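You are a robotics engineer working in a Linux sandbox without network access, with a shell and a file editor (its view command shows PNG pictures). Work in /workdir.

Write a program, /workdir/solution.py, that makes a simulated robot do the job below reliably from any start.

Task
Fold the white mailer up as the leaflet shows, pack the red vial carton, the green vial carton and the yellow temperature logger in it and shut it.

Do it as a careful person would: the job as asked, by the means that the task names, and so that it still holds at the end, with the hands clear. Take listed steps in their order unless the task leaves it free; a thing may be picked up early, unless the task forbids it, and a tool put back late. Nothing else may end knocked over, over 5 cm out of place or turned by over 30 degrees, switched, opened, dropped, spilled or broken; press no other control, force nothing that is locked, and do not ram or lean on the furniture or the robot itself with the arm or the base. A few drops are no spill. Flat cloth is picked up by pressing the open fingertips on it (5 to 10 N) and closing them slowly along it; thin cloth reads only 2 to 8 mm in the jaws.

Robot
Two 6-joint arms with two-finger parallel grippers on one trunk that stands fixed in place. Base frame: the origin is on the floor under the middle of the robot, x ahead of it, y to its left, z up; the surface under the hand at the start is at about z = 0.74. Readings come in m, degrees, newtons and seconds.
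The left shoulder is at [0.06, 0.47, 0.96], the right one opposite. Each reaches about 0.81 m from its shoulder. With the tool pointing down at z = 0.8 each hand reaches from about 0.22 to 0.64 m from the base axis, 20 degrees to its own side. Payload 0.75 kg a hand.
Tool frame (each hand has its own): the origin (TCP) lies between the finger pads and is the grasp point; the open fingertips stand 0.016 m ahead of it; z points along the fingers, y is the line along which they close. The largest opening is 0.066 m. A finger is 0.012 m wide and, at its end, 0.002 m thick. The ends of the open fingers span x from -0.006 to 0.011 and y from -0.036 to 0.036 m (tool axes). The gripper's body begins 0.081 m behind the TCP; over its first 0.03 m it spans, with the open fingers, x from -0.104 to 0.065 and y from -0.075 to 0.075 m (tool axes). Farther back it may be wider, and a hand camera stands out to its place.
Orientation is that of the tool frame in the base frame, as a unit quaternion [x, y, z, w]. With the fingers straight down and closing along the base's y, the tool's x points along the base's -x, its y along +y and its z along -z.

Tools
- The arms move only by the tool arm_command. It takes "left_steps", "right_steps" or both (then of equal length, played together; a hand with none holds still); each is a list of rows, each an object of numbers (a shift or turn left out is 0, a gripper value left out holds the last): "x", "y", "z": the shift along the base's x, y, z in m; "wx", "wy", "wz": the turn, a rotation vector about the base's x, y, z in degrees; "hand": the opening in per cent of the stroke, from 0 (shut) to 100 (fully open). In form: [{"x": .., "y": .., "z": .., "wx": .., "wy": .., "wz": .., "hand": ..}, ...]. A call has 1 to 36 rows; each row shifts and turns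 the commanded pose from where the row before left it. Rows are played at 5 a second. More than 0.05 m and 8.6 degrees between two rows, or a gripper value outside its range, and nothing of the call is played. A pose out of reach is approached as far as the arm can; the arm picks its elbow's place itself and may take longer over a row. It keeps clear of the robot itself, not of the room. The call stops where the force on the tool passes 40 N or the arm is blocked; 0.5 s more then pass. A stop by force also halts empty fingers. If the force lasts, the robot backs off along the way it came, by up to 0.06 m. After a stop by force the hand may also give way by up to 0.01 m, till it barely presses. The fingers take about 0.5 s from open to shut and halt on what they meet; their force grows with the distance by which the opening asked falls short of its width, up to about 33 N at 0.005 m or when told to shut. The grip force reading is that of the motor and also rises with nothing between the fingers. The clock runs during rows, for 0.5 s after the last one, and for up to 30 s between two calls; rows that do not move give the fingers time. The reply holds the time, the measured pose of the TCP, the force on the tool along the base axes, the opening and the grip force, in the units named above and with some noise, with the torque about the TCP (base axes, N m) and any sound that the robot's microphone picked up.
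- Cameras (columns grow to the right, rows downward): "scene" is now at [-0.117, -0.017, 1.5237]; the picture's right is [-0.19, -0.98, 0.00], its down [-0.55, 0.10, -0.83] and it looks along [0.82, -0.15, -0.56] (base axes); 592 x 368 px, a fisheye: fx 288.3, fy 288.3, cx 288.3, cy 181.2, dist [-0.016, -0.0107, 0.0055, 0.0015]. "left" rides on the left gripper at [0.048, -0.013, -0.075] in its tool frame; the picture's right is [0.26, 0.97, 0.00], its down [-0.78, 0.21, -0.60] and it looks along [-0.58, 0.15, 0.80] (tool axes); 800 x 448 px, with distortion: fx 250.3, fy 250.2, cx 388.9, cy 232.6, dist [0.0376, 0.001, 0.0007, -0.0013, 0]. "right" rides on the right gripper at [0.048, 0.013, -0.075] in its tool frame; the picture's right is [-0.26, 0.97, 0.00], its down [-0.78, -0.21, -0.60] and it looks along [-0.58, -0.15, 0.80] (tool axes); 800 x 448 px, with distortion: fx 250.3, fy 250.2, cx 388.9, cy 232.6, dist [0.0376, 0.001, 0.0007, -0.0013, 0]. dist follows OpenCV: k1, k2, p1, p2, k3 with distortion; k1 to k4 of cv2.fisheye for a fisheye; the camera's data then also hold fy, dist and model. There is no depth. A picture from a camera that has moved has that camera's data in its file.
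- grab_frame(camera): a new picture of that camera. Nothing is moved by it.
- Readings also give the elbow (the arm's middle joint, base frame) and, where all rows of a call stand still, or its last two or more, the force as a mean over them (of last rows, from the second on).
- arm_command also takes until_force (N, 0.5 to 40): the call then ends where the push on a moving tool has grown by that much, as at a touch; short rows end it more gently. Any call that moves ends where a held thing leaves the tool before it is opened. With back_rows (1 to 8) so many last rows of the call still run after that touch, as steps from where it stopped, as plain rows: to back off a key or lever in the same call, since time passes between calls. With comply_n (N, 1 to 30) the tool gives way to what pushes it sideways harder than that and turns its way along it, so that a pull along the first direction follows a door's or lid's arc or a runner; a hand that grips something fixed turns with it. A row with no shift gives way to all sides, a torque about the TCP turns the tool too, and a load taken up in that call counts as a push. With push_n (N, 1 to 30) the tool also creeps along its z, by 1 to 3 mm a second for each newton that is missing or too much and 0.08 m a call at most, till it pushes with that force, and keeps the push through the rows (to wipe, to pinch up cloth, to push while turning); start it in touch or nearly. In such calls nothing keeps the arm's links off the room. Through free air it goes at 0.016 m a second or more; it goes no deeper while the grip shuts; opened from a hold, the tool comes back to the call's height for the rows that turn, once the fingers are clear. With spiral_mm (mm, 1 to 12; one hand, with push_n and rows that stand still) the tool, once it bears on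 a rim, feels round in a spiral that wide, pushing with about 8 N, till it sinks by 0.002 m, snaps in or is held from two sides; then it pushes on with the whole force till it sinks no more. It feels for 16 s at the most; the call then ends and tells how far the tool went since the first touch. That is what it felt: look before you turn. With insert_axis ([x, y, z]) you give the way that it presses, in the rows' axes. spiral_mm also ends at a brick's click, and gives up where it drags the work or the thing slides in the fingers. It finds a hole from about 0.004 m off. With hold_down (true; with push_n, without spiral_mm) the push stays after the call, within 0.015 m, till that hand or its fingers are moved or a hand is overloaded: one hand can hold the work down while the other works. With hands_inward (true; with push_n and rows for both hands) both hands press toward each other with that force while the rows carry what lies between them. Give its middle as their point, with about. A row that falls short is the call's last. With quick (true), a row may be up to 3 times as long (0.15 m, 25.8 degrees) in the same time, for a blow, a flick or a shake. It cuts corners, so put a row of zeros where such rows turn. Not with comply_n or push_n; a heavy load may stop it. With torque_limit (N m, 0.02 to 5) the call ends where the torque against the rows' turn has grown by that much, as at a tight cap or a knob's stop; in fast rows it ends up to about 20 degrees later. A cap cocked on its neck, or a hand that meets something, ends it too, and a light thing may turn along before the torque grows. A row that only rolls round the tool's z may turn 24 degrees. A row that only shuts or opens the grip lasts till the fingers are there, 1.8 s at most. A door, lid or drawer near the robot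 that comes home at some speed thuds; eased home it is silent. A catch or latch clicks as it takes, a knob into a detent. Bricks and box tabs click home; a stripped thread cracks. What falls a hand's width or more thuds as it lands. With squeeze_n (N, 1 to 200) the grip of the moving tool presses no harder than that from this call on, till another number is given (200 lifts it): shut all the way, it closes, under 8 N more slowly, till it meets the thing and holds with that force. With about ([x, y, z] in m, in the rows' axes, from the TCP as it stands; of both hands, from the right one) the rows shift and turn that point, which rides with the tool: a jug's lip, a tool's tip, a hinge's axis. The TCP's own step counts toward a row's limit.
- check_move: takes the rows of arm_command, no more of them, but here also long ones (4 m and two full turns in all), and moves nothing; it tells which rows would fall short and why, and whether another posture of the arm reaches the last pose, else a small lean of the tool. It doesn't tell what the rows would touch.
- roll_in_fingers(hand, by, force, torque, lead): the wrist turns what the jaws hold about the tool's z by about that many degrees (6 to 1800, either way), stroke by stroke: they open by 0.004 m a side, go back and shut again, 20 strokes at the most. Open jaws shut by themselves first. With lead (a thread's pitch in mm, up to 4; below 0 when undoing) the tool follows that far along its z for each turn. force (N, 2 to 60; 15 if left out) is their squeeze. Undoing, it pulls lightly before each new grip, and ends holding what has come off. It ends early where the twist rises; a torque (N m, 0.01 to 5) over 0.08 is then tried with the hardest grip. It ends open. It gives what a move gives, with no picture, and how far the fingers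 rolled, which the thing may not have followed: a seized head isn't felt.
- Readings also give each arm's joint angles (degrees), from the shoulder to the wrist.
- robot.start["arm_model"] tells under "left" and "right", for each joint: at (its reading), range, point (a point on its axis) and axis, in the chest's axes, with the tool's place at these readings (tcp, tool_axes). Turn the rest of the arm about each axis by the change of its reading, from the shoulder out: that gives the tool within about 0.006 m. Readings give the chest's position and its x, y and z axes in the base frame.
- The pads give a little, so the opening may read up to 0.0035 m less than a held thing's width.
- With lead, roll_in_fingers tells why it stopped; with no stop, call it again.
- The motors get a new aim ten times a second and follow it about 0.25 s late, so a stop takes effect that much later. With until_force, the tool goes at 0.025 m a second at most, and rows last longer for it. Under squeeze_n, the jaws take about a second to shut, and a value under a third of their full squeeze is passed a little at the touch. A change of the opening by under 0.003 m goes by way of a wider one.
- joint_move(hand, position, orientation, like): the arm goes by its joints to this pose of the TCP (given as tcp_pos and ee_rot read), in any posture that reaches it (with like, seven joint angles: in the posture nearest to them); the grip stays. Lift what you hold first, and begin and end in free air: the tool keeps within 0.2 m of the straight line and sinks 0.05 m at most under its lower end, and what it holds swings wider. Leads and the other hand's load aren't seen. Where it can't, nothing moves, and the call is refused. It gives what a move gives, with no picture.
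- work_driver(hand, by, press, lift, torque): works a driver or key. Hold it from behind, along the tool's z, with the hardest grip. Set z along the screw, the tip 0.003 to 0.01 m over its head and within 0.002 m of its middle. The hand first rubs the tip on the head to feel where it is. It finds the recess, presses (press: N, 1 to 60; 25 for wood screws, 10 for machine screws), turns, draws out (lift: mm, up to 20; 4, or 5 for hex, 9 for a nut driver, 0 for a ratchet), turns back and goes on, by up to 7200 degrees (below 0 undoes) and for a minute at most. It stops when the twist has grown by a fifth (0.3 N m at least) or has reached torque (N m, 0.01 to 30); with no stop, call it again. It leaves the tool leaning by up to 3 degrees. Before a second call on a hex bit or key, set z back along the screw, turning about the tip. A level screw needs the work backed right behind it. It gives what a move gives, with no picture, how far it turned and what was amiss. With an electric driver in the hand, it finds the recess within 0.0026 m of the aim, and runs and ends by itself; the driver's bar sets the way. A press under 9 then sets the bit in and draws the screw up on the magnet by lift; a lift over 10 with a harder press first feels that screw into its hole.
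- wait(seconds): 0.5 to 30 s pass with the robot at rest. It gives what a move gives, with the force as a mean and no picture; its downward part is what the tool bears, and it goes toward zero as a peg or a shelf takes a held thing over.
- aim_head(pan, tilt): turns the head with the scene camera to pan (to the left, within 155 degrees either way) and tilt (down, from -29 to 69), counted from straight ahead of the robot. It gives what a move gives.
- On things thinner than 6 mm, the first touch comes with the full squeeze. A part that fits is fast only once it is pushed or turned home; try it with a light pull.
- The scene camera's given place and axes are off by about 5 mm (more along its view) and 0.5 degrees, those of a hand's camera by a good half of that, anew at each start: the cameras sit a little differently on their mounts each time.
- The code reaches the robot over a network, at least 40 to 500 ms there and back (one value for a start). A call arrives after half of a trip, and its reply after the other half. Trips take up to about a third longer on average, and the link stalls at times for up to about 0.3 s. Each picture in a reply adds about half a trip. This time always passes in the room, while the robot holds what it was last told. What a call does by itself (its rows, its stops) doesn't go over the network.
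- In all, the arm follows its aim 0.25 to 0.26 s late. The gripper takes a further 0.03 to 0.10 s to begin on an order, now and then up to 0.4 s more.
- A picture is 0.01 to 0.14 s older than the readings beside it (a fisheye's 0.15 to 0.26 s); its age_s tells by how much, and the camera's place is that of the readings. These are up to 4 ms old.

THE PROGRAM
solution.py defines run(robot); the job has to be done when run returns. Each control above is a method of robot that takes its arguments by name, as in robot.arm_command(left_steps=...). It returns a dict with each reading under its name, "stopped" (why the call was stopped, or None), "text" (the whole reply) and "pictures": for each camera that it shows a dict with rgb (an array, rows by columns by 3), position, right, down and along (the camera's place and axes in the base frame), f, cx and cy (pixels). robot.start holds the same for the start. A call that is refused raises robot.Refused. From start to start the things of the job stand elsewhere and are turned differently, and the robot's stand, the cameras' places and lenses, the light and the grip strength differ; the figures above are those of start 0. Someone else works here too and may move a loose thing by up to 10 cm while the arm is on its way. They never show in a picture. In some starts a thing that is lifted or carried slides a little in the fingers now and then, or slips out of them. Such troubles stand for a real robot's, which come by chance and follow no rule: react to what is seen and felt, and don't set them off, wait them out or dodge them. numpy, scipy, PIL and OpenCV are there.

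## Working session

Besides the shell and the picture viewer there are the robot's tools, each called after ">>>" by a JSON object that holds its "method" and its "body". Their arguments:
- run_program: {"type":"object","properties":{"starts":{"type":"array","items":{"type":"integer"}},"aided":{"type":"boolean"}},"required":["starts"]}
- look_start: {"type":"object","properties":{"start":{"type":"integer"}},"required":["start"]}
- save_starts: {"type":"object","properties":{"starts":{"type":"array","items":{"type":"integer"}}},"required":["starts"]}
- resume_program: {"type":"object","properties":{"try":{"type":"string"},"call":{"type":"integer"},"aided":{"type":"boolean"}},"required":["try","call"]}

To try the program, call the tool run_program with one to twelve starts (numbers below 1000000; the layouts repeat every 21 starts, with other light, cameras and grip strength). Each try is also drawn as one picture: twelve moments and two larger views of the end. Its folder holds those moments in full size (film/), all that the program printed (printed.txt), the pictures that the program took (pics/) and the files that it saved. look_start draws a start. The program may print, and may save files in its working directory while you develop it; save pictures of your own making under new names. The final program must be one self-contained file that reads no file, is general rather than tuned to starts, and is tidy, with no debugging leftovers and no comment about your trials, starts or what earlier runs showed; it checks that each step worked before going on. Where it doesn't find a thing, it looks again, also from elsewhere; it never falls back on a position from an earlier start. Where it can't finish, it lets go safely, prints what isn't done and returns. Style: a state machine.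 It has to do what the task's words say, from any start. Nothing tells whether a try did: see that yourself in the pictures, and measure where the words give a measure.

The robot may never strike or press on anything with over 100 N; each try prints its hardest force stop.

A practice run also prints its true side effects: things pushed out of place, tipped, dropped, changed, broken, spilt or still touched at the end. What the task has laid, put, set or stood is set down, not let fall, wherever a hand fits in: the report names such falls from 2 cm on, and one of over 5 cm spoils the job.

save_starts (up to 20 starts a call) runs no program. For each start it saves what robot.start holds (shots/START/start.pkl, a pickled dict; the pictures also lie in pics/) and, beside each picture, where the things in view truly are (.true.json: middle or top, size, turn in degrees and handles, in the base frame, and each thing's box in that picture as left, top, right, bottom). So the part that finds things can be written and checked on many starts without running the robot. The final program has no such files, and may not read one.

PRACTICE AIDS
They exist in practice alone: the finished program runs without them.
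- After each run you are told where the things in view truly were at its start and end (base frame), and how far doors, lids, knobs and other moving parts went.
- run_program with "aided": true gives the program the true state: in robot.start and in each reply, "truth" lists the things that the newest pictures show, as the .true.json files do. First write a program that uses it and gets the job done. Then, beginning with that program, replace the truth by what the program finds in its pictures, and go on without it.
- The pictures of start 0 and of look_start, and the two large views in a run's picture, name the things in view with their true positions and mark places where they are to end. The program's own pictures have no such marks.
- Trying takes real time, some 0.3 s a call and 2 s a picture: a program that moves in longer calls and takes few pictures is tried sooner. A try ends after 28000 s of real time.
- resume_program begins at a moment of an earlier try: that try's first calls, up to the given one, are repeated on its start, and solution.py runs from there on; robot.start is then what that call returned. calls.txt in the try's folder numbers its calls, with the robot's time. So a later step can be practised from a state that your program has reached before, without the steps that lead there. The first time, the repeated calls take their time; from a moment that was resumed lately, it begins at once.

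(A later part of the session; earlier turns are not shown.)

```bash
cd /workdir && cat dev/rig.py dev/job0.py dev/e4.py dev/debug.py
```

```text
# ---------------------------------------------------------------- the arms

TIP = shift(0.0034, 0, 0.016)        # the middle of the fingertips, in the tool frame
STROKE = 0.066
PARKED = np.radians([15, 0, 95])      # the first three joints of an arm that is out of the way
# How far a joint's command has to lead it, going down and going up in angle.
LEAD = np.radians([[-0.2, -1.85, -0.65, -0.2, -0.35, -0.3], [0.2, 0.0, 0.05, 0.3, 0.3, 0.3]])
STIFFNESS = np.array([130.0, 170, 230, 15, 45, 12])      # of the joints, N m/rad
# Errors of one arm: joint offsets, the camera's turn on its mount, the shift of the hand, sag of two joints.
ERROR_SIGMA = np.r_[np.radians([1, 1.5, 1.5, 2, 2, 2]), np.radians([0.3] * 3), [0.0015] * 3, np.radians([1.5] * 2)]


FINGER_BALLS = np.array([(3, 1, 11, 6), (2, 5, -5, 11), (1, 9, -22, 16), (-1, 13, -45, 22), (-2, 14, -66, 26)]) / 1000
PALM_BALLS = np.array([(-8, y, -94, 30) for y in (-56, -28, 0, 28, 56)] + [(48, 0, -90, 36), (-80, 0, -120, 42)]
                      + [(0, 0, z, 42) for z in (-130, -170, -210)]) / 1000
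DECK = np.array([(-0.3, -0.6, 0.78), (0.165, 0.6, 0.92)])      # the robot's own base, as a box


def aim(p, along, closing):
    """Fingertip pose: at p, the fingers pointing along a direction and closing along (about) another."""
    z = unit(along)
    y = unit(np.asarray(closing, float) - z * np.dot(closing, z))
    return frame(p, np.array([cross(y, z), y, z]).T)


def percent(width):
    return float(np.clip(100 * width / STROKE, 0, 100))


class Hand:
    """One arm: its readings, its command, and how its true pose differs from the read one."""

    def __init__(self, side, start):
        self.side = side
        self.sign = 1 if side == 'left' else -1
        self.chain = Chain(start['arm_model'][side], frame(start['chest position'], np.array(start['chest axes']).T))
        self.error = np.zeros(len(ERROR_SIGMA))
        self.read(start)
        self.mount = inv(self.tcp) @ View(start['pictures'][side]).reported
        self.mount_read = self.mount
        self.opening = self.width
        self.stopped()

    def read(self, reply):
        self.tcp = frame(reply[self.side + '_tcp_pos'], Rotation.from_quat(reply[self.side + '_ee_rot']).as_matrix())
        self.q = self.chain.ik(self.tcp, np.radians(np.array(reply[self.side + '_joint angles'])[JOINTS]))[0]
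        self.width = reply[self.side + '_gripper_width']
        self.force = np.array(reply[self.side + '_wrist_force'])

    def offsets(self, q, error):
        _, points, axes = self.chain.links(q)
        lever = lambda j, k: cross(points[k] - points[j], (0, 0, -1)) @ axes[j]
        sag = [0, error[12] * (lever(1, 2) + 2 * lever(1, 5) - 1.2), error[13] * (3 * lever(2, 5) - 0.8), 0, 0, 0]
        return error[:6] + sag

    def true_tcp(self, q, error=None):
        error = self.error if error is None else error
        return self.chain.fk(q + self.offsets(q, error)) @ frame(error[9:12])

    def camera(self, q, error=None):
        error = self.error if error is None else error
        turned = rotm(error[6:9])
        tip = TIP[:3, 3]
        return self.true_tcp(q, error) @ frame(tip - turned @ tip, turned) @ self.mount

    @property
    def tip(self):
        """True pose of the fingertips."""
        return self.true_tcp(self.q) @ TIP

    @property
    def aimed(self):
        """Where the fingertips were last told to be."""
        return self.true_tcp(self.goal) @ TIP

    def balls(self, q):
        """Centres and radii of balls that fill the gripper and the forearm."""
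        T, joints, _ = self.chain.links(q + self.error[:6])
        finger = FINGER_BALLS + (0, self.width / 2, 0, 0)
        tool = np.vstack([finger, finger * (1, -1, 1, 1), PALM_BALLS])
        forearm = np.linspace(joints[2], joints[4], 8)
        return np.vstack([apply(T, tool[:, :3]), forearm]), np.r_[tool[:, 3], [0.04] * 8]

    def joints_for(self, tip, q):
        """Joint readings at which the fingertips truly have this pose, and by how much that falls short."""
        q, miss = self.chain.ik(tip @ inv(TIP) @ frame(-self.error[9:12]), q + self.error[:6])
        return q - self.offsets(q - self.error[:6], self.error), miss

    def trace(self, route, q):
        """Joint readings along a route from a first guess, or None where it cannot be followed."""
        out = [self.joints_for(route[0], q)[0]]
        for a, b in zip(route[:1] + route, route):
            d, angle = gap(a, b)
            for t in np.linspace(0, 1, int(max(d / 0.025, angle / 8)) + 2)[1:]:
                q, miss = self.joints_for(blend(a, b, t), out[-1])
                if miss > 0.002:
                    return None
                out.append(q)
        return np.array(out)

    def posture_for(self, route):
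        """The joint readings at the start of a route from which it is followed best."""
        best, least = None, np.inf
        for wrist in ((0, 70, 90), (0, 70, -90), (0, -50, 90), (0, -50, -90), (100, 50, 0), (-100, 50, 0),
                      (100, -50, 0), (-100, -50, 0), np.degrees(self.q[3:])):
            q, miss = self.joints_for(route[0], np.radians(np.r_[30, 30, 100, wrist]))
            path = self.trace(route, q) if miss < 0.002 else None
            if path is not None:
                room = np.minimum(path - self.chain.limits[:, 0], self.chain.limits[:, 1] - path).min()
                room = min(room, np.abs(path[:, 4]).min() - 0.1)      # a straight wrist cannot steer
                cost = 10 * max(0, 0.3 - room) + 0.3 * np.abs(path[0] - self.q).sum() + 0.2 * np.abs(path[:, 3]).max()
                if cost < least:
                    best, least = path[0], cost
        if best is None:
            raise Trouble(f'the {self.side} hand cannot reach its work')
        return best

    def row_to(self, goal, lead):
        """The row (tool pose and opening) that commands these joint readings, with this lead over the friction."""
        T, J = self.chain.jacobian(goal)
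        load = J.T @ np.r_[self.push, cross(T[:3, :3] @ TIP[:3, 3], self.push)]
        self.goal, self.lead = goal, lead
        return {'pose': self.chain.fk(goal + lead + load / STIFFNESS)}

    def row_along(self, goal):
        return self.row_to(goal, np.clip(self.lead + 10 * (goal - self.goal), *LEAD))

    def stopped(self):
        self.command, self.goal, self.lead, self.push = self.tcp, self.q, np.zeros(6), np.zeros(3)


def split_long_rows(rows):
    """Cuts rows (hand -> list) that are longer than the robot takes into equal parts; gives each its pose."""
    out, last = {hand: [] for hand in rows}, {hand: hand.command for hand in rows}
    for both in zip(*rows.values()):
        goals = {hand: row.get('pose', last[hand]) for hand, row in zip(rows, both)}
        parts = 1 + int(max((gap(last[hand], goals[hand]) / np.array([0.049, 8.5])).max() for hand in rows))
        for hand, row in zip(rows, both):
            out[hand] += [dict(row, pose=blend(last[hand], goals[hand], (i + 1) / parts)) for i in range(parts)]
        last = goals
    return out


def as_steps(start, rows):
    """Rows in the robot's own form: each a shift and a turn from the one before."""
    steps = []
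    for before, row in zip([start] + [row['pose'] for row in rows], rows):
        change = np.r_[(row['pose'] - before)[:3, 3], np.degrees(rotv(row['pose'] @ inv(before)))]
        steps.append(dict(zip(('x', 'y', 'z', 'wx', 'wy', 'wz'), change.tolist())))
        if 'hand' in row:
            steps[-1]['hand'] = row['hand']
    return steps


class Trouble(Exception):
    """A step did not work."""


class Rig:
    """Both arms and the cameras."""

    def __init__(self, robot):
        self.robot = robot
        self.reply = robot.start
        self.hands = {side: Hand(side, robot.start) for side in SIDES}
        self.left, self.right = self.hands['left'], self.hands['right']

    def take(self, reply):
        self.reply = reply
        for hand in self.hands.values():
            hand.read(reply)
        debug_take(self)
        return reply

    def command(self, hand, T, q):
        """Goes to a tool pose by the joints; afterwards the commanded pose is known exactly."""
        self.take(self.robot.joint_move(hand=hand.side, position=T[:3, 3].tolist(),
                                        orientation=Rotation.from_matrix(T[:3, :3]).as_quat().tolist(),
                                        like=np.degrees(np.insert(q, 2, 0)).tolist()))
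        hand.command = T

    def jump(self, hand, q):
        self.command(hand, hand.chain.fk(q), q)
        hand.goal, hand.lead, hand.push = hand.q, q - hand.q, np.zeros(3)

    def other(self, hand):
        return self.right if hand is self.left else self.left

    def obstacles(self):
        """Points on everything that stands on the table."""
        return np.vstack([apply(self.box @ folded(name, self.angles), GRIDS[name]) for name in PANELS])

    def way_to(self, hand, goal):
        """Joint readings to pass on a way to a goal that keeps clear of everything."""
        things, (others, sizes) = cKDTree(self.obstacles()), self.other(hand).balls(self.other(hand).q)

        def clearance(q):
            centres, radii = hand.balls(q)
            deck = np.linalg.norm(centres - np.clip(centres, *DECK), axis=1) + 0.015
            arm = (np.linalg.norm(centres[:, None] - others, axis=2) - sizes).min(1)
            return (np.min([things.query(centres)[0], centres[:, 2] - TABLE, deck, arm], 0) - radii).min()

        ends = [(q, hand.chain.fk(q), clearance(q)) for q in (hand.q, goal)]

        def free(a, b):
            for q in np.linspace(a, b, int(np.abs(b - a).max() / 0.04) + 3)[1:]:
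                wanted = min([0.035] + [room - 0.002 + 0.06 * np.abs(q - end).max() for end, _, room in ends])
                if clearance(q) < wanted:
                    return False
            return True

        if free(hand.q, goal):
            return [goal]
        random = np.random.default_rng(0)
        sides = []
        for q, T, _ in ends:
            moved = [shift(0, hand.sign * out, up) @ T @ shift(0, 0, -back)
                     for up in (0, 0.08, 0.16, 0.24) for back in (0, 0.1) for out in (0, 0.1)]
            vias = [hand.chain.ik(pose, q)[0] for pose in moved[1:]] + [np.r_[PARKED, q[3:]]]
            vias += [np.clip(q + random.normal(0, 0.3, 6), *hand.chain.limits.T) for _ in range(15)]
            sides.append([q] + [via for via in vias if free(q, via)])
        ways = [[a, *via, b] for a in sides[0] for b in sides[1]
                for via in ([], [np.r_[PARKED, a[3:]], np.r_[PARKED, b[3:]]])]
        length = lambda way: (0.3 * len(way) + np.abs(np.diff([hand.q, *way, goal], axis=0) * (2, 2, 2, 1, 1, 1)).max(1).sum())
        for way in sorted(ways, key=length):
            if all(free(a, b) for a, b in zip(way, way[1:])):
                way = [hand.q, *way, goal]
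                return [b for a, b in zip(way, way[1:]) if np.abs(a - b).max() > 1e-3]
        raise Trouble(f'the {hand.side} hand finds no free way')

    def go(self, hand, goal):
        for q in self.way_to(hand, goal):
            self.jump(hand, q)

    def park(self, hand):
        self.go(hand, np.r_[PARKED, hand.q[3:]])

    def travel(self, hand, route, opening=None):
        """Goes through free air to the start of a route, in the posture that suits all of it."""
        q = hand.posture_for(route)
        if opening is not None and opening < hand.width - 0.002:
            self.grip({hand: opening})
        self.go(hand, q)
        if opening is not None and opening > hand.width + 0.002:
            self.grip({hand: opening})

    def play(self, rows, **options):
        """Plays rows for one or both hands."""
        rows = split_long_rows(rows)
        while count := min(36, *map(len, rows.values())):
            steps = {hand.side + '_steps': as_steps(hand.command, part[:count]) for hand, part in rows.items()}
            reply = self.take(self.robot.arm_command(**steps, **options))
            why = reply['stopped'] or ('out of reach' if 'out of reach' in reply['text'] else '')
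            slipped = re.search(r'row (\d+).*held thing left', why)
            if why and not slipped:
                for hand in self.hands.values():
                    if reply['stopped'] or f'{hand.side} hand out of reach' in reply['text']:
                        hand.stopped()
                raise Trouble(f'the arm was stopped ({why})')
            count = int(slipped[1]) if slipped else count
            for hand, part in rows.items():
                hand.command, rows[hand] = part[count - 1]['pose'], part[count:]
            if slipped:     # card that gives way in the jaws counts as a thing that has left them
                for hand in self.hands.values():
                    self.command(hand, hand.command, hand.q)

    def move(self, paths, speed=0.12, spin=30, opening=None, push=None, settle=0, **options):
        """Takes the fingertips along paths (hand -> pose or list of poses, of equal lengths)."""
        paths = {hand: [hand.aimed] + (path if isinstance(path, list) else [path]) for hand, path in paths.items()}
        legs = len(next(iter(paths.values()))) - 1
        cost = [max(max(d / speed, a / spin) for d, a in (gap(path[i], path[i + 1]) for path in paths.values()))
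                for i in range(legs)]
        clock = np.r_[0, np.cumsum(np.array(cost) + 1e-6)]
        count = int(np.ceil(clock[-1] * 5))
        goals = {hand: [] for hand in paths}
        for hand, path in paths.items():
            q = hand.goal
            for t in np.arange(1, count + 1) * clock[-1] / count:
                i = min(np.searchsorted(clock, t) - 1, legs - 1)
                q, miss = hand.joints_for(blend(path[i], path[i + 1], (t - clock[i]) / (clock[i + 1] - clock[i])), q)
                if miss > 0.003:
                    raise Trouble(f'the {hand.side} hand cannot reach {np.round(path[i + 1][:3, 3], 3)}')
                goals[hand].append(q)
        rows = {hand: [] for hand in paths}
        for hand in paths:
            before, after = hand.push, np.array((push or {}).get(hand, (0, 0, 0)), float)
            for i, q in enumerate(goals[hand]):
                hand.push = before + (after - before) * min(1, (i + 1) / min(count, 3))
                rows[hand].append(hand.row_along(q))
        for hand, width in (opening or {}).items():
            told = before = hand.opening
            for i, row in enumerate(rows[hand]):
                now = before + (width - before) * (i + 1) / count
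                if i + 1 == count or min(abs(now - told), abs(width - now)) > 0.0035:
                    row['hand'], told = percent(now), now
            hand.opening = width
        self.play(rows, **options)
        self.settle(list(paths), settle)

    def follow(self, hand, steps):
        """One row for each (fingertip pose, push)."""
        rows = []
        for tip, push in steps:
            hand.push = np.array(push, float)
            rows.append(hand.row_along(hand.joints_for(tip, hand.goal)[0]))
        self.play({hand: rows})

    def stroke(self, hand, keys, speed=0.04, spin=30):
        """Takes one hand through (fingertip pose, opening, push) keys, all three changing together."""
        rows, last, told = [], (hand.aimed, hand.opening, hand.push), hand.opening
        for key in keys:
            d, angle = gap(last[0], key[0])
            count = max(1, round(5 * max((d + abs(key[1] - last[1]) / 2) / speed, angle / spin)))
            for t in np.arange(1, count + 1) / count:
                q, miss = hand.joints_for(blend(last[0], key[0], t), hand.goal)
                if miss > 0.003:
                    raise Trouble(f'the {hand.side} hand cannot reach {np.round(key[0][:3, 3], 3)}')
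                hand.push = (1 - t) * np.array(last[2], float) + t * np.array(key[2], float)
                rows.append(hand.row_along(q))
                width = (1 - t) * last[1] + t * key[1]
                if abs(width - told) > 0.0032 or (width == 0 < told):
                    rows[-1]['hand'], told = percent(width), width
            last = key
        hand.opening = told
        self.play({hand: rows})

    def settle(self, hands, tries=2, within=0.001):
        """Corrects for what the friction has left between goal and reading."""
        for _ in range(tries):
            rows = {}
            for hand in hands:
                off = gap(hand.tip, hand.aimed)
                if off[0] > within or off[1] > 1.0:
                    e = hand.goal - hand.q
                    edge = np.where(e > 0, np.maximum(LEAD[1], hand.lead), np.minimum(LEAD[0], hand.lead))
                    near = np.abs(edge - hand.lead) < np.radians(0.25)
                    lead = np.where(near, hand.lead + e, edge)
                    lead = np.where(np.abs(e) < np.radians(0.07), hand.lead, lead)
                    rows[hand] = [hand.row_to(hand.goal, np.clip(lead, LEAD[0] - 0.015, LEAD[1] + 0.015)), {}]
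            if not rows:
                return
            self.play(rows)

    def grip(self, widths, **options):
        for hand, width in widths.items():
            hand.opening = width
        self.play({hand: [{'hand': percent(width)}, {}] for hand, width in widths.items()}, **options)

    def look(self, hand=None):
        """A picture from a hand (with the camera's true pose) or from the head."""
        name = hand.side if hand else 'scene'
        reply = self.robot.grab_frame(camera=name)
        view = View(reply['pictures'][name])
        view.hand = hand
        if hand:
            view.q = hand.chain.ik(view.reported @ inv(hand.mount_read), hand.q)[0]
            view.pose = hand.camera(view.q)
            view.opening = hand.width
        debug_view(self, view, reply)
        return view
def mm(*p):
    return np.array(p, float) / 1000


def pose(p, along, closing, camera=(-1, 0, 0.3), span=0.0):
    """Fingertip pose with the camera on the side nearest to a direction.

    With span (the jaws' opening), p is the end of one pad and the other lies that far along closing."""
    T = aim(p, along, closing) @ shift(0, span / 2, 0)
    return T if T[:3, 0] @ camera > 0 else T @ turn((0, 0, 1), 180)


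def park(hand):
    return aim((0.33, hand.sign * 0.36, 1.02), (0, 0, -1), (0, 1, 0))

def survey(rig):
    for hand in rig.hands.values():
        rig.jump(hand, hand.joints_for(park(hand), hand.q)[0])
    rig.take(rig.robot.aim_head(pan=0, tilt=48))
    box = find_blank(rig.look())
    print('blank', box[:3, 3] * 1e3, yaw_of(box))
    seen = []
    for hand in rig.hands.values():
        s = hand.sign
        c = box[:3, 3]
        for k, (p, lean, roll) in enumerate((((0.02, 0.10, 0.15), (-0.35, -0.35), 0), ((0.0, 0.10, 0.10), (0, -0.35), 70), ((0.0, 0.06, 0.08), (0, -0.8), 0))):
            along = (lean[0], s * lean[1], -1)
            rig.move({hand: aim(c + np.array(p) * (1, s, 1), along, (0, 1, 0)) @ turn((0, 0, 1), s * roll)}, speed=0.2, spin=38)
            view = rig.look(hand)
            if k == 0:
                hand.mount_read = inv(hand.tcp) @ view.reported
                hand.mount, _, n = fit_mount(view, hand.mount_read, hand.width)
                view.pose = hand.camera(view.q)
            fit = sight_blank(view, box)
            if fit:
                seen.append((view, *fit))
                box, rms = calibrate(list(rig.hands.values()), seen, box)
            print(hand.side, fit is not None, rms, box[:3, 3] * 1e3, yaw_of(box))
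        rig.move({hand: aim(c + (0, s * 0.22, 0.14), (0, -s * 0.5, -1), (0, 1, 0))}, speed=0.2)
    rig.box = box

def true_box(rig):
    """dev only: box pose from the truth of the last picture."""
    T = {t['name'].replace('white mailer ', ''): t for t in rig.last_truth}
    ang = {n: t['now'] for n, t in T.items() if 'now' in t}
    ang = {NAMES[n]: a for n, a in ang.items() if n in NAMES}
    A, Bp = [], []
    for n, t in T.items():
        m = 'floor' if n == 'white mailer' else NAMES.get(n)
        known = lambda m: m == 'floor' or (m in ang and known(PANELS[m][0]))
        if m in CENTRES and 'centre' in t and known(m):
            A.append(apply(folded(m, ang), np.r_[CENTRES[m], 0.0015])[:2]); Bp.append(t['centre'][:2])
    M = T.get('white mailer')
    if M:
        for du in (-0.05, 0.05): A.append((du, 0)); Bp.append(apply(on_table(*M['centre'][:2], M['yaw'] + 90), (du, 0, 0))[:2])
    A, Bp = np.array(A), np.array(Bp)
    a, b = A - A.mean(0), Bp - Bp.mean(0)
    yaw = np.degrees(np.arctan2((a[:, 0] * b[:, 1] - a[:, 1] * b[:, 0]).sum(), (a * b).sum()))
    c = Bp.mean(0) - turn((0, 0, 1), yaw)[:2, :2] @ A.mean(0)
    return on_table(*c, yaw)
NAMES = {'front wall': 'front', 'back wall': 'back', 'lid': 'lid', 'tuck flap': 'tuck'}
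CENTRES = {'floor': (0, 0), 'front': (-0.0855, 0), 'back': (0.0855, 0), 'lid': (0.170, 0)}
for s_, n_ in ((1, 'left'), (-1, 'right')):
    NAMES.update({n_ + ' ' + a: n_ + ' ' + b for a, b in (('front ear', 'front ear'), ('back ear', 'back ear'), ('outer wall', 'outer'), ('wall top', 'top'), ('inner wall', 'inner'), ('lid wing', 'wing'))})
    CENTRES.update({n_ + ' outer': (0, s_ * 0.1247), n_ + ' top': (0, s_ * 0.1597), n_ + ' inner': (0, s_ * 0.1935)})
def sync(rig, cam=None):
    rig.look(cam); B = true_box(rig); d = inv(rig.box) @ B
    print(f'   box {B[:2,3]*1e3} {yaw_of(B):.1f} moved {d[:2,3]*1e3} {yaw_of(d):.1f}', angles_now(rig).split('|')[0])
    rig.box = B
    rig.angles = dict(getattr(rig, 'angles', {}), **{NAMES[n]: t['now'] for n, t in TRUTH.items() if 'now' in t and n in NAMES})

def drag(rig, goal):
    """Presses both hands on the blank and slides it to a goal."""
    both, carry = list(rig.hands.values()), goal @ inv(rig.box)
    x, y = max(rig.box[0, 3], 0.27), rig.box[1, 3]
    at = lambda h, p, z: pose((p[0], p[1], TABLE + z), (0.1, -0.5 * h.sign, -1), (0, 1, 0))
    begin = {h: np.array([x, y + 0.085 * h.sign, TABLE]) for h in both}
    end = {h: apply(carry, begin[h]) for h in both}
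    rig.move({h: at(h, begin[h], 0.04) for h in both}, opening={h: 0 for h in both})
    rig.move({h: at(h, begin[h], 0.0045) for h in both}, speed=0.06, settle=1)
    rig.move({h: at(h, begin[h], 0.004) for h in both}, speed=0.003, push={h: (0, 0, -3) for h in both})
    push = {h: 2.5 * unit(end[h] - begin[h] + 1e-6) + (0, 0, -3) for h in both}
    rig.move({h: at(h, end[h], 0.004) for h in both}, speed=0.04, push=push)
    print('short', [(end[h] - h.tip[:3, 3]) * 1e3 for h in both], [h.force for h in both])
    rig.move({h: shift(0, 0, 0.003) @ h.tip for h in both})
    rig.move({h: at(h, end[h], 0.05) for h in both}, speed=0.08)
    rig.box = goal

def hold(rig, hand, p, along, width=0.05, force=9):
    """Presses the card down with both fingertips."""
    at = lambda z: rig.box @ pose(mm(*p, z), along, cross(along, (0, 0, 1)), camera=(0, 0, 1))
    rig.move({hand: at(40)}, opening={hand: width}, speed=0.15, spin=40)
    rig.move({hand: at(5.5)}, speed=0.06, settle=1)
    rig.move({hand: at(5)}, speed=0.001, push={hand: (0, 0, -force)})

def let_go(rig, hand, up=0.06):
    rig.move({hand: hand.aimed}, push={})
    rig.move({hand: shift(0, 0, up) @ hand.aimed}, speed=0.1)

def lift_edge(rig, hand, hinge, out, length, to=50, force=7, lean=0.3, rows=5, inward=0.0, probe=None):
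    """Lifts a flat flap by the friction of one pad on its edge. hinge: a point of the crease; out: toward the edge."""
    B, out, up = rig.box, np.array(out, float), np.array([0, 0, 1.0])
    def at(degrees, r):
        a = np.radians(degrees)
        return B @ pose(hinge + r * (np.cos(a) * out + np.sin(a) * up), -lean * out - up, up - out, span=STROKE)
    def load(degrees):
        a = np.radians(degrees)
        ray, tangent = np.cos(a) * out + np.sin(a) * up, np.cos(a) * up - np.sin(a) * out
        return B[:3, :3] @ (1.5 * min(1, degrees / 10) * tangent - force * ray)
    rig.move({hand: shift(0, 0, 0.02) @ at(0, length + 0.008)}, opening={hand: STROKE}, speed=0.15, spin=40)
    rig.move({hand: at(0, length + 0.006)}, speed=0.04, settle=2)
    steps = [(at(0, length + 0.002), (0, 0, -1.5)), (at(0, length - 0.002), (0, 0, -1.5)), (at(0, length - 0.002), load(0) / 2 + (0, 0, -1)), (at(0, length - 0.002), load(0))]
    rig.follow(hand, steps)
    print('   load', fing(rig, hand), hand.force, [h.force for h in rig.hands.values() if h is not hand], end='')
    rig.follow(hand, [(at(t * to, length - 0.002 - t * inward), load(t * to)) for t in np.arange(1, rows + 1) / rows])
    print(' top', fing(rig, hand), hand.force, [h.force for h in rig.hands.values() if h is not hand])
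    if probe: probe()
    rig.move({hand: frame(B[:3, :3] @ out * 0.035) @ at(to, length)}, speed=0.05)
def fing(rig,h):
    P=[(inv(rig.box)@h.tip@shift(0,s*h.width/2,0))[:3,3]*1e3 for s in(-1,1)]
    return min(P,key=lambda p:p[2])
def run(robot):
  try:
    rig,_=make_rig(robot); L,R=rig.left,rig.right
    stand_inside(rig,R,25); report(rig,f'in {R.width}',R,R); sync(rig)
    fold_ear(rig,'front',L,91); sync(rig,L)
    fold_ear(rig,'back',L,91); sync(rig,L)
    rig.move({R:R.aimed}); rig.grip({R:0.03}); let_go(rig,R,mm(0,-25,110)); rig.park(R)
    stand_inside(rig,L); report(rig,f'in {L.width}',L,L); sync(rig)
    checkpoint(rig,'lears')
    fold_ear(rig,'front',R,91); sync(rig,R)
    fold_ear(rig,'back',R,91); sync(rig,R); sync(rig)
    checkpoint(rig,'ears')
  finally: debug_save()
import pickle
np.set_printoptions(suppress=True, precision=1, linewidth=200)
LOG = []
TRUTH = {}
def debug_view(rig, view, reply):
    name = view.hand.side if view.hand else 'scene'
    rig.last_truth = reply.get('truth') or []
    for t in reply.get('truth') or []:
        TRUTH[t['name'].replace('white mailer ', '')] = dict(t, time=rig.reply['time'])
    LOG.append(dict(cam=name, pic=reply['pictures'][name], pose=view.pose, truth=reply.get('truth'), time=rig.reply['time'],
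                    q={s: h.q for s, h in rig.hands.items()}, lead={s: h.lead for s, h in rig.hands.items()}, tip={s: h.tip for s, h in rig.hands.items()},
                    width={s: h.width for s, h in rig.hands.items()}, box=getattr(rig, 'box', None)))
TAKES = []
def debug_take(rig):
    TAKES.append((rig.robot.n, {s: (h.command, h.q, h.force, np.array(rig.reply[s + '_ft_torque']), h.aimed, h.tip, h.push) for s, h in rig.hands.items()}))
def debug_save():
    pickle.dump(LOG, open('log.pkl', 'wb')); pickle.dump(TAKES, open('takes.pkl', 'wb'))
import base64
RESUME = None
class Counted:
    def __init__(s, robot, n=0): s._r = robot; s.n = n; s.start = robot.start; s.Refused = robot.Refused
    def __getattr__(s, k):
        f = getattr(s._r, k)
        def g(**kw):
            s.n += 1
            r = f(**kw)
            odd = [l for l in r['text'].split('\n') if not l.startswith(('time:', 'left_', 'right_', 'chest ', 'head pan', 'taken', 'left joints allow', 'right joints allow', 'truth', 'stops so far'))]
            if odd: print(f'<{s.n}>', ' / '.join(odd)[:400])
            return r
        return g
import io, types
class _P(pickle.Pickler):
    def persistent_id(s, o):
        if isinstance(o, type) and o.__module__ == Rig.__module__: return o.__name__
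        if isinstance(o, Counted): return 'ROBOT'
    def reducer_override(s, o):
        if isinstance(o, View): return (int, ())
        if type(o).__module__ == Rig.__module__ and not isinstance(o, (type, Counted)): return (object.__new__, (type(o),), o.__dict__)
        return NotImplemented
def checkpoint(rig, name, extra=None):
    rig.reply = {k: v for k, v in rig.reply.items() if k != 'pictures'}
    with open(f'ck_{name}.pkl', 'wb') as f: _P(f).dump((rig.robot.n, rig, extra))
    print('CHECKPOINT', name, rig.robot.n, 't', rig.reply['time'])
def make_rig(robot):
    c = Counted(robot)
    if RESUME is None:
        return Rig(c), None
    class U(pickle.Unpickler):
        def persistent_load(s, n): return c if n == 'ROBOT' else globals()[n]
    c.n, rig, extra = U(io.BytesIO(base64.b64decode(RESUME))).load()
    for h in rig.hands.values(): h.__dict__.setdefault('opening', h.width)
    return rig, extra
def angles_now(rig, *names):
    T = {t['name'].replace('white mailer ', ''): t for t in rig.last_truth}
    s = ' '.join(f"{n}={t['now']:.0f}" for n, t in T.items() if 'now' in t and (abs(t['now']) > 2.5 or n in names)).replace('left ', 'L').replace('right ', 'R').replace(' wall', '').replace('lid wing', 'wing')
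    m = T.get('white mailer')
    return s + (f" | box {m['centre'][0]*1e3:.0f} {m['centre'][1]*1e3:.0f} {m['centre'][2]*1e3-741:.0f} {m['yaw']+90:.0f} t{m['tilt']}" if m else '')
def report(rig, tag, hand=None, cam='none'):
    if cam != 'none': rig.look(cam)
    else: rig.last_truth = rig.reply.get('truth') or []
    extra = ''
    if hand: extra = f"tip {(inv(rig.box) @ hand.tip)[:3, 3] * 1e3} off {(inv(rig.box) @ hand.tip - inv(rig.box) @ hand.aimed)[:3, 3] * 1e3} F {hand.force}"
    print(f"[{rig.robot.n}] {tag}", extra, angles_now(rig))
```

```bash
cd /workdir && cat dev/kin.py dev/view.py dev/model.py dev/calib.py; cat tools/t6.py tools/t7.py tools/build.py
```

```text
import re

import numpy as np
import cv2
from scipy.ndimage import gaussian_filter, map_coordinates
from scipy.spatial import cKDTree
from scipy.spatial.transform import Rotation

SIDES = ('left', 'right')
JOINTS = [0, 1, 3, 4, 5, 6]          # the readings list a fixed joint too


# ---------------------------------------------------------------- geometry

def unit(v):
    v = np.asarray(v, float)
    return v / np.linalg.norm(v)


def cross(a, b):
    return np.array([a[1] * b[2] - a[2] * b[1], a[2] * b[0] - a[0] * b[2], a[0] * b[1] - a[1] * b[0]])


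def rotm(w):
    """Rotation matrix of a rotation vector in radians."""
    return cv2.Rodrigues(np.asarray(w, float).reshape(3, 1))[0]


def rotv(R):
    return Rotation.from_matrix(R[:3, :3]).as_rotvec()


def frame(p=(0, 0, 0), R=None):
    T = np.eye(4)
    T[:3, 3] = p
    if R is not None:
        T[:3, :3] = R
    return T


def inv(T):
    return frame(-T[:3, :3].T @ T[:3, 3], T[:3, :3].T)


def apply(T, P):
    return np.asarray(P, float) @ T[:3, :3].T + T[:3, 3]


def turn(axis, degrees, point=(0, 0, 0)):
    """The motion that turns about an axis through a point."""
    R = rotm(unit(axis) * np.radians(degrees))
    return frame(point - R @ np.asarray(point, float), R)


def shift(x, y, z):
    return frame((x, y, z))


def blend(A, B, t):
    R = rotm(t * rotv(B[:3, :3] @ A[:3, :3].T)) @ A[:3, :3]
    return frame(A[:3, 3] + t * (B[:3, 3] - A[:3, 3]), R)


def gap(A, B):
    """Distance (m) and angle (degrees) between two poses."""
    return np.linalg.norm(A[:3, 3] - B[:3, 3]), np.degrees(np.linalg.norm(rotv(A[:3, :3] @ B[:3, :3].T)))


class Chain:
    """Kinematics of one arm, from the model that the robot reports."""

    def __init__(self, model, chest):
        self.at = np.radians(np.array(model['at'])[JOINTS])
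        self.limits = np.radians(np.array(model['range'])[JOINTS])
        self.points = apply(chest, np.array(model['point'])[JOINTS])
        self.axes = np.array([chest[:3, :3] @ unit(model['axis'][j]) for j in JOINTS])
        self.tool = chest @ frame(model['tcp'], Rotation.from_matrix(np.array(model['tool_axes']).T).as_matrix())

    def links(self, q):
        """Tool pose, and a point on each joint's axis with that axis."""
        R, t, points, axes = np.eye(3), np.zeros(3), [], []
        for p, a, d in zip(self.points, self.axes, q - self.at):
            points.append(R @ p + t)
            axes.append(R @ a)
            R = R @ rotm(a * d)
            t = points[-1] - R @ p
        return frame(t, R) @ self.tool, np.array(points), np.array(axes)

    def fk(self, q):
        return self.links(q)[0]

    def jacobian(self, q):
        T, points, axes = self.links(q)
        return T, np.vstack([np.cross(axes, T[:3, 3] - points).T, axes.T])

    def ik(self, target, q):
        """Joint angles nearest to q for a tool pose, and what is left of the error (m)."""
        scale = np.array([1, 1, 1, 0.2, 0.2, 0.2])
        for _ in range(60):
            T, J = self.jacobian(q)
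            e = np.r_[target[:3, 3] - T[:3, 3], rotv(target[:3, :3] @ T[:3, :3].T)] * scale
            if np.linalg.norm(e) < 2e-5:
                break
            J = J * scale[:, None]
            d = np.linalg.solve(J.T @ J + (1e-6 + 0.01 * e @ e) * np.eye(6), J.T @ e)
            q = np.clip(q + d / max(1, np.abs(d).max() / 0.4), *self.limits.T)
        return q, np.linalg.norm(e)


# ---------------------------------------------------------------- pictures

class View:
    """One picture with its lens and the camera pose that the robot reported."""

    def __init__(self, pic):
        self.rgb = np.asarray(pic['rgb'])
        self.height, self.width = self.rgb.shape[:2]
        axes = np.array([pic['right'], pic['down'], pic['along']], float).T
        self.reported = frame(pic['position'], Rotation.from_matrix(axes).as_matrix())
        self.pose = self.reported
        self.focal = np.array([pic['f'], pic.get('fy', pic['f'])], float)
        self.centre = np.array([pic['cx'], pic['cy']], float)
        self.dist = np.r_[pic.get('dist', []), np.zeros(5)][:5]
        self.fisheye = pic.get('model') == 'fisheye'
        self.pale = gaussian_filter(self.rgb.min(2).astype(np.float32), 0.7)
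        self.bright = gaussian_filter(self.rgb.max(2).astype(np.float32), 0.7)

    def pixels(self, X):
        """Pixels of points given in the camera's frame."""
        z = np.maximum(X[..., 2], 1e-3)
        x, y, k = X[..., 0] / z, X[..., 1] / z, self.dist
        r2 = x * x + y * y
        if self.fisheye:
            r = np.sqrt(r2) + 1e-12
            t = np.arctan(r)
            s = t * (1 + k[0] * t ** 2 + k[1] * t ** 4 + k[2] * t ** 6 + k[3] * t ** 8) / r
            xd, yd = x * s, y * s
        else:
            r2 = np.minimum(r2, 20)
            s = 1 + k[0] * r2 + k[1] * r2 ** 2 + k[4] * r2 ** 3
            xd = x * s + 2 * k[2] * x * y + k[3] * (r2 + 2 * x * x)
            yd = y * s + k[2] * (r2 + 2 * y * y) + 2 * k[3] * x * y
        return np.stack([xd, yd], -1) * self.focal + self.centre

    def project(self, P):
        return self.pixels(apply(inv(self.pose), P))

    def inside(self, px, margin=3):
        return ((px[..., 0] > margin) & (px[..., 0] < self.width - 1 - margin)
                & (px[..., 1] > margin) & (px[..., 1] < self.height - 1 - margin))

    def rays(self, px):
        """Base-frame directions of pixels."""
        px = np.asarray(px, float).reshape(-1, 1, 2)
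        K = np.array([[self.focal[0], 0, self.centre[0]], [0, self.focal[1], self.centre[1]], [0, 0, 1]])
        if self.fisheye:
            xy = cv2.fisheye.undistortPoints(px, K, self.dist[:4].copy())
        else:
            xy = cv2.undistortPoints(px, K, self.dist)
        return np.c_[xy.reshape(-1, 2), np.ones(len(px))] @ self.pose[:3, :3].T

    def on_plane(self, px, z):
        d = self.rays(px)
        return self.pose[:3, 3] + d * ((z - self.pose[2, 3]) / np.minimum(d[:, 2], -1e-3))[:, None]

    def sample(self, image, px):
        return map_coordinates(image, [px[..., 1], px[..., 0]], order=1, mode='nearest')

    def normals(self, X, tangent, outward):
        """Pixels of edge points (camera frame) and the edges' outward normals in the picture."""
        px = self.pixels(X)
        t = self.pixels(X + 1e-3 * tangent) - px
        n = np.c_[t[:, 1], -t[:, 0]] / (np.linalg.norm(t, axis=1)[:, None] + 1e-9)
        side = ((self.pixels(X + 1e-3 * outward) - px) * n).sum(1)
        return px, n * np.where(side < 0, -1, 1)[:, None]

    def find_steps(self, image, px, n, reach, least, floor=None):
        """Along each normal, the strongest fall of the image (not to below floor): offsets, and which were found."""
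        s = np.arange(-reach - 2, reach + 2.1, 0.5)
        line = self.sample(image, px[:, None] + n[:, None] * s[None, :, None])
        fall = line[:, :-4] - line[:, 4:]
        if floor is not None:
            fall = np.where(np.c_[line[:, 8:], np.repeat(line[:, -1:], 4, 1)] > floor, fall, 0)
        k = np.clip(np.argmax(fall, 1), 1, fall.shape[1] - 2)
        i = np.arange(len(k))
        bend = fall[i, k - 1] - 2 * fall[i, k] + fall[i, k + 1]
        fine = 0.25 * (fall[i, k - 1] - fall[i, k + 1]) / np.where(bend < -1e-6, bend, -1e9)
        offset = s[2:-2][k] + np.clip(fine, -0.5, 0.5)
        return offset, (fall[i, k] > least) & (np.abs(offset) < reach) & self.inside(px)


def sample_edges(segments, spacing):
    """Points, tangents and outward normals along (start, end, outward) segments."""
    P, T, N = [], [], []
    for a, b, out in segments:
        a, b = np.asarray(a, float), np.asarray(b, float)
        n = max(1, int(np.linalg.norm(b - a) / spacing))
        for t in (np.arange(n) + 0.5) / n:
            P.append(a + t * (b - a))
            T.append(unit(b - a))
            N.append(out)
    return np.array(P), np.array(T), np.array(N, float)


def nudged(T, d):
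    """A pose shifted by d[:3] and turned by d[3:] about its own origin, along the outer axes."""
    return frame(T[:3, 3] + d[:3], rotm(d[3:]) @ T[:3, :3])


def fit_camera(view, pose, edges, image, reaches, sigma, least, floor=None):
    """Camera pose (in the edges' frame) that lays the model's edges on the picture's.

    Returns the pose, its information matrix, and the number of edge points that agree."""
    P, T, N = edges
    start, prior = pose, np.diag(1 / np.repeat(sigma, 3) ** 2)
    for reach in reaches:
        R = pose[:3, :3]
        X = apply(inv(pose), P)
        px, n = view.normals(X, T @ R, N @ R)
        offset, ok = view.find_steps(image, px, n, reach, least, floor)
        ok &= X[:, 2] > 0.02
        goal, n, Q = (px + n * offset[:, None])[ok], n[ok], P[ok]

        def misses(camera):
            return ((view.pixels(apply(inv(camera), Q)) - goal) * n).sum(1)

        for _ in range(4):
            r = misses(pose)
            J = np.stack([(misses(nudged(pose, d)) - r) / 1e-5 for d in np.eye(6) * 1e-5], 1)
            scale = 0.2 * reach + 0.1
            w = 1 / (scale ** 2 + r ** 2)
            info = J.T @ (J * w[:, None])
            away = np.r_[pose[:3, 3] - start[:3, 3], rotv(pose @ inv(start))]
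            pose = nudged(pose, -np.linalg.solve(info + prior, J.T @ (w * r) + prior @ away))
    return pose, info, int((np.abs(misses(pose)) < 0.8).sum())


def finger_edges(width, shape=None):
    """The outline of both fingertips as the hand's own camera sees it, in the tool frame."""
    far0, far1, near0, near1, pad, back, rise = FINGER if shape is None else shape
    segments = []
    for s in (-1, 1):
        y = width / 2
        segments += [((far0, s * (y + rise), 0.015), (far1, s * (y + pad), -0.012), (-1, 0, 0)),
                     ((near0, s * (y + rise + 0.002), 0.015), (near1, s * (y + back), -0.012), (1, s, 0))]
        segments += [((far0 + 0.002, s * (y + rise), 0.016), (near0 - 0.002, s * (y + rise), 0.016), (0, 0, 1))] * 3
    return sample_edges(segments, 0.0015)


FINGER = (-0.0018, -0.0111, 0.0085, 0.0144, 0.0026, 0.0124, 0.0002)


def fit_mount(view, mount, width, shape=None):
    """Where the camera sits on its hand, from the fingertips in its picture."""
    edges = P, T, N = finger_edges(width, shape)
    dark = -np.log(view.bright + 10)
    steps = np.arange(-0.009, 0.0091, 0.001)
    trials = np.stack(np.meshgrid(steps, steps, steps[::2]), -1).reshape(-1, 3)
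    R = mount[:3, :3]
    X = apply(inv(mount), P)
    n = view.normals(X, T @ R, N @ R)[1]
    px = view.pixels(X[None] - trials[:, None])
    score = np.clip(view.sample(dark, px - 2 * n) - view.sample(dark, px + 2 * n), -0.3, 0.5).mean(1)
    guess = mount @ frame(trials[np.argmax(score)])
    image = -np.minimum(view.bright, 140)
    return fit_camera(view, guess, edges, image, (5, 3, 2), (0.005, np.radians(0.02)), 4)


# ---------------------------------------------------------------- the mailer
# Its frame: origin on the table under the middle of the floor, x toward the lid, y left, z up.

CARD = 0.003
TABLE = 0.74


def mirrored(half):
    return half + [(u, -v) for u, v in reversed(half)]


def build_panels():
    """name -> (parent, a point of the crease, its axis, outline), all as on the flat blank."""
    table = {'floor': (None, (0, 0), (1, 0), mirrored([(-54, 93), (54, 93)])),
             'front': ('floor', (-54, 0), (0, 1), mirrored([(-117, 90), (-54, 90)])),
             'back': ('floor', (54, 0), (0, -1), mirrored([(54, 90), (117, 90)])),
             'lid': ('back', (117, 0), (0, -1), mirrored([(117, 82), (221.5, 82)])),
             'tuck': ('lid', (221.5, 0), (0, -1),
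                      mirrored([(221.5, 77.5), (258, 77.5), (268, 75), (275.5, 67), (277.5, 58)]))}
    ear = [(57, 90), (57, 135), (61, 139), (99.5, 139), (113.5, 114), (115, 90)]
    for s, side in ((1, 'left'), (-1, 'right')):
        for name, parent, v, shape in (
                ('front ear', 'front', 90, [(-u, v) for u, v in reversed(ear)]),
                ('back ear', 'back', 90, ear),
                ('outer', 'floor', 93.2, [(-55, 93.2), (-55, 156.3), (55, 156.3), (55, 93.2)]),
                ('top', side + ' outer', 156.3, [(-51, 156.3), (-51, 163.1), (51, 163.1), (51, 156.3)]),
                ('inner', side + ' top', 163.1, [(-51, 163.1), (-48, 224), (48, 224), (51, 163.1)]),
                ('wing', 'lid', 82, [(120, 82), (125, 98), (135, 111), (148, 124), (164, 135.5), (196, 135.5),
                                     (215, 82)])):
            table[side + ' ' + name] = (parent, (0, s * v), (s, 0), [(a, s * b) for a, b in shape[::s]])
    return {name: (parent, np.r_[np.array(point) / 1000, CARD / 2], np.r_[axis, 0.0], np.array(shape) / 1000)
            for name, (parent, point, axis, shape) in table.items()}


PANELS = build_panels()


def folded(name, angles):
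    """Takes points of a panel from the flat blank to where they are with the creases at these angles."""
    parent, point, axis, _ = PANELS[name]
    if parent is None:
        return np.eye(4)
    return folded(parent, angles) @ turn(axis, angles.get(name, 0), point)


def panel_grid(outline, spacing):
    """Points spread over a flat panel and round its rim."""
    low, high = outline.min(0), outline.max(0)
    grid = np.stack(np.meshgrid(*map(np.arange, low + spacing / 2, high, [spacing] * 2)), -1).reshape(-1, 2)
    inner = [p for p in grid if cv2.pointPolygonTest(np.float32(outline), tuple(p), False) > 0]
    rim = sample_edges([(a, b, 0) for a, b in zip(outline, np.roll(outline, -1, 0))], spacing)[0]
    points = np.vstack([outline, rim, *inner])
    return np.c_[points, np.full(len(points), CARD / 2)]


GRIDS = {name: panel_grid(panel[3], 0.012) for name, panel in PANELS.items()}


def blank_edges():
    """The flat blank's free edges and its slots."""
    runs = [[(277.5, 0), (277.5, 58), (275.5, 67), (268, 75), (258, 77.5), (224, 77.5)],
            [(214, 85), (196, 135.5), (164, 135.5), (148, 124), (135, 111), (125, 98)],
            [(114.8, 95), (113.5, 114), (99.5, 139), (62, 139)], [(55, 141), (55, 154)],
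            [(50.7, 165), (48, 224), (40, 224)], [(14, 224), (-14, 224)], [(-40, 224), (-48, 224), (-50.7, 165)],
            [(-55, 154), (-55, 141)], [(-62, 139), (-99.5, 139), (-113.5, 114), (-114.8, 95)],
            [(-117, 88), (-117, 13)]]
    runs += [[(u - 11.5, 89), (u + 11.5, 89), (u + 11.5, 84), (u - 11.5, 84), (u - 11.5, 89)] for u in (-27.5, 27.5)]
    segments = []
    for run in runs:
        for a, b in zip(run, run[1:]):
            du, dv = unit(np.subtract(b, a))
            for s in (1, -1):
                segments.append(((a[0] / 1e3, s * a[1] / 1e3, CARD), (b[0] / 1e3, s * b[1] / 1e3, CARD),
                                 (dv, -s * du, 0)))
    return sample_edges(segments, 0.004)


BLANK_EDGES = blank_edges()


def on_table(x, y, yaw, z=TABLE):
    return shift(x, y, z) @ turn((0, 0, 1), yaw)


def yaw_of(T):
    return np.degrees(np.arctan2(T[1, 0], T[0, 0]))


def find_blank(view):
    """Rough place of the flat blank in a picture, by laying its shape over the table's plane; or None."""
    cell = 0.004
    x, y = np.arange(-0.1, 0.85, cell), np.arange(-0.6, 0.6, cell)
    X, Y = np.meshgrid(x, y, indexing='ij')
    px = view.project(np.stack([X, Y, np.full_like(X, TABLE)], -1))
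    grey = np.where(view.inside(px), view.sample(view.pale, px), 0)
    desk = grey[(X > 0.25) & (X < 0.62) & (np.abs(Y) < 0.45) & (grey > 0)]
    low, high = np.percentile(desk, [35, 93])
    white = np.where(grey > (low + high) / 2, 1, np.where(grey > 0.65 * low, -1, 0)).astype(np.float32)
    half, best = 76, (0, None)
    for yaw in range(-90, 91, 3):
        R = turn((0, 0, 1), yaw)[:2, :2]
        shape = np.zeros((2 * half + 1,) * 2, np.uint8)
        for panel in PANELS.values():
            cv2.fillPoly(shape, [np.round((panel[3] @ R.T)[:, ::-1] / cell + half).astype(np.int32)], 1)
        kernel = 2.0 * shape - cv2.dilate(shape, np.ones((11, 11), np.uint8))
        score = cv2.filter2D(white, -1, kernel.astype(np.float32), borderType=cv2.BORDER_CONSTANT)
        i, j = np.unravel_index(np.argmax(score), score.shape)
        if score[i, j] / np.abs(kernel).sum() > best[0]:
            best = (score[i, j] / np.abs(kernel).sum(), on_table(x[i], y[j], yaw))
    return best[1] if best[0] > 0.4 else None


# ---------------------------------------------------------------- calibration on the flat blank

def sight_blank(view, box, wide=True):
    """Fits the flat blank in a hand's picture. Returns the camera's pose in its frame and the fit's weight."""
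    floor = 0.55 * np.median(view.pale[view.pale > 45])
    reaches = (30, 20, 12, 8, 5, 3, 3) if wide else (10, 6, 4, 3, 3)
    pose, info, count = fit_camera(view, inv(box) @ view.pose, BLANK_EDGES, view.pale, reaches,
                                   (0.006, np.radians(1.5)), 14, min(floor, 48))
    return (pose, info) if count > 90 else None


def calibrate(hands, sightings, box):
    """Finds the arms' errors and the blank's place that agree best with all sightings."""
    from_x = lambda x: shift(0, 0, x[3]) @ box @ shift(x[0], x[1], 0) @ turn((0, 0, 1), np.degrees(x[2]))
    size = len(ERROR_SIGMA)
    play = np.diag(np.r_[[0.0007] * 3, [np.radians(0.15)] * 3] ** 2)
    weights = [np.linalg.cholesky(np.linalg.inv(4 * np.linalg.inv(info) + play)).T for _, _, info in sightings]

    def residuals(x):
        errors = {hand: x[4 + size * i:4 + size * (i + 1)] for i, hand in enumerate(hands)}
        out = [x[:4] / (0.05, 0.05, 0.2, 0.002)] + [e / ERROR_SIGMA for e in errors.values()]
        for (view, pose, _), weight in zip(sightings, weights):
            model = inv(from_x(x)) @ view.hand.camera(view.q, errors[view.hand])
            out.append(weight @ np.r_[model[:3, 3] - pose[:3, 3], rotv(model @ inv(pose))])
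        return np.concatenate(out)

    x = np.r_[np.zeros(4), np.concatenate([hand.error for hand in hands])]
    for _ in range(3):
        r = residuals(x)
        J = np.stack([(residuals(x + d) - r) / 1e-5 for d in np.eye(len(x)) * 1e-5], 1)
        w = 1 / np.sqrt(1 + (r / 3) ** 2)
        x = x - np.linalg.lstsq(J * w[:, None], r * w, rcond=None)[0]
    for i, hand in enumerate(hands):
        hand.error = x[4 + size * i:4 + size * (i + 1)]
    return from_x(x), float(np.sqrt(np.mean(residuals(x) ** 2)))
exec(open('/workdir/tools/common.py').read()); exec(open('/workdir/tools/geo.py').read()); exec(open('/workdir/dev/job0.py').read()); exec(open('/workdir/dev/job.py').read())
B=on_table(0.35,-0.04,-10)
def chk(side,T,w,ang={},tag='',other=None,B=B,near=0.004):
    g=Geo(B); T=T if isinstance(T,list) else [T]; w=w if isinstance(w,list) else [w]*len(T); ang=ang if isinstance(ang,list) else [ang]*len(T)
    try: g.q[side]=g.h[side].posture_for([B@t for t in T])
    except Trouble: print(tag,'unreachable'); return
    if other: g.state.update(other); g.q[list(other)[0]]=g.h[list(other)[0]].posture_for([B@list(other.values())[0][0]])
    for t,x,a in zip(T,w,ang): g.check(tag,{side:(t,x)},a,near=near)
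    return g
exec(open('/workdir/tools/t6.py').read())
B=on_table(0.39,-0.04,-2)
I=np.eye(4)
for lid in (-45,-53):
  E={'back':90,'front':92,'lid':lid,'right front ear':90}
  K=ear_keys(I,'back',-1,91)
  K=[K[i] for i in (1,2,7,9,11,14)]
  chk('right',[k[0] for k in K],[k[1] for k in K],[dict(E,**{f'right back ear':a}) for a in (-38,-38,122,172,125,90)],'',B=B,near=0.01)
import sys,base64,os
os.chdir('/workdir')
# build.py exp [ckpt file]
src=''.join(open(f'dev/{f}.py').read()+'\n' for f in open('dev/parts.txt').read().split()+['debug']+sys.argv[1].split(','))
if len(sys.argv)>2:
    src=src.replace('RESUME = None','RESUME = %r'%base64.b64encode(open(sys.argv[2],'rb').read()).decode())
open('solution.py','w').write(src); compile(src,'s','exec')
```

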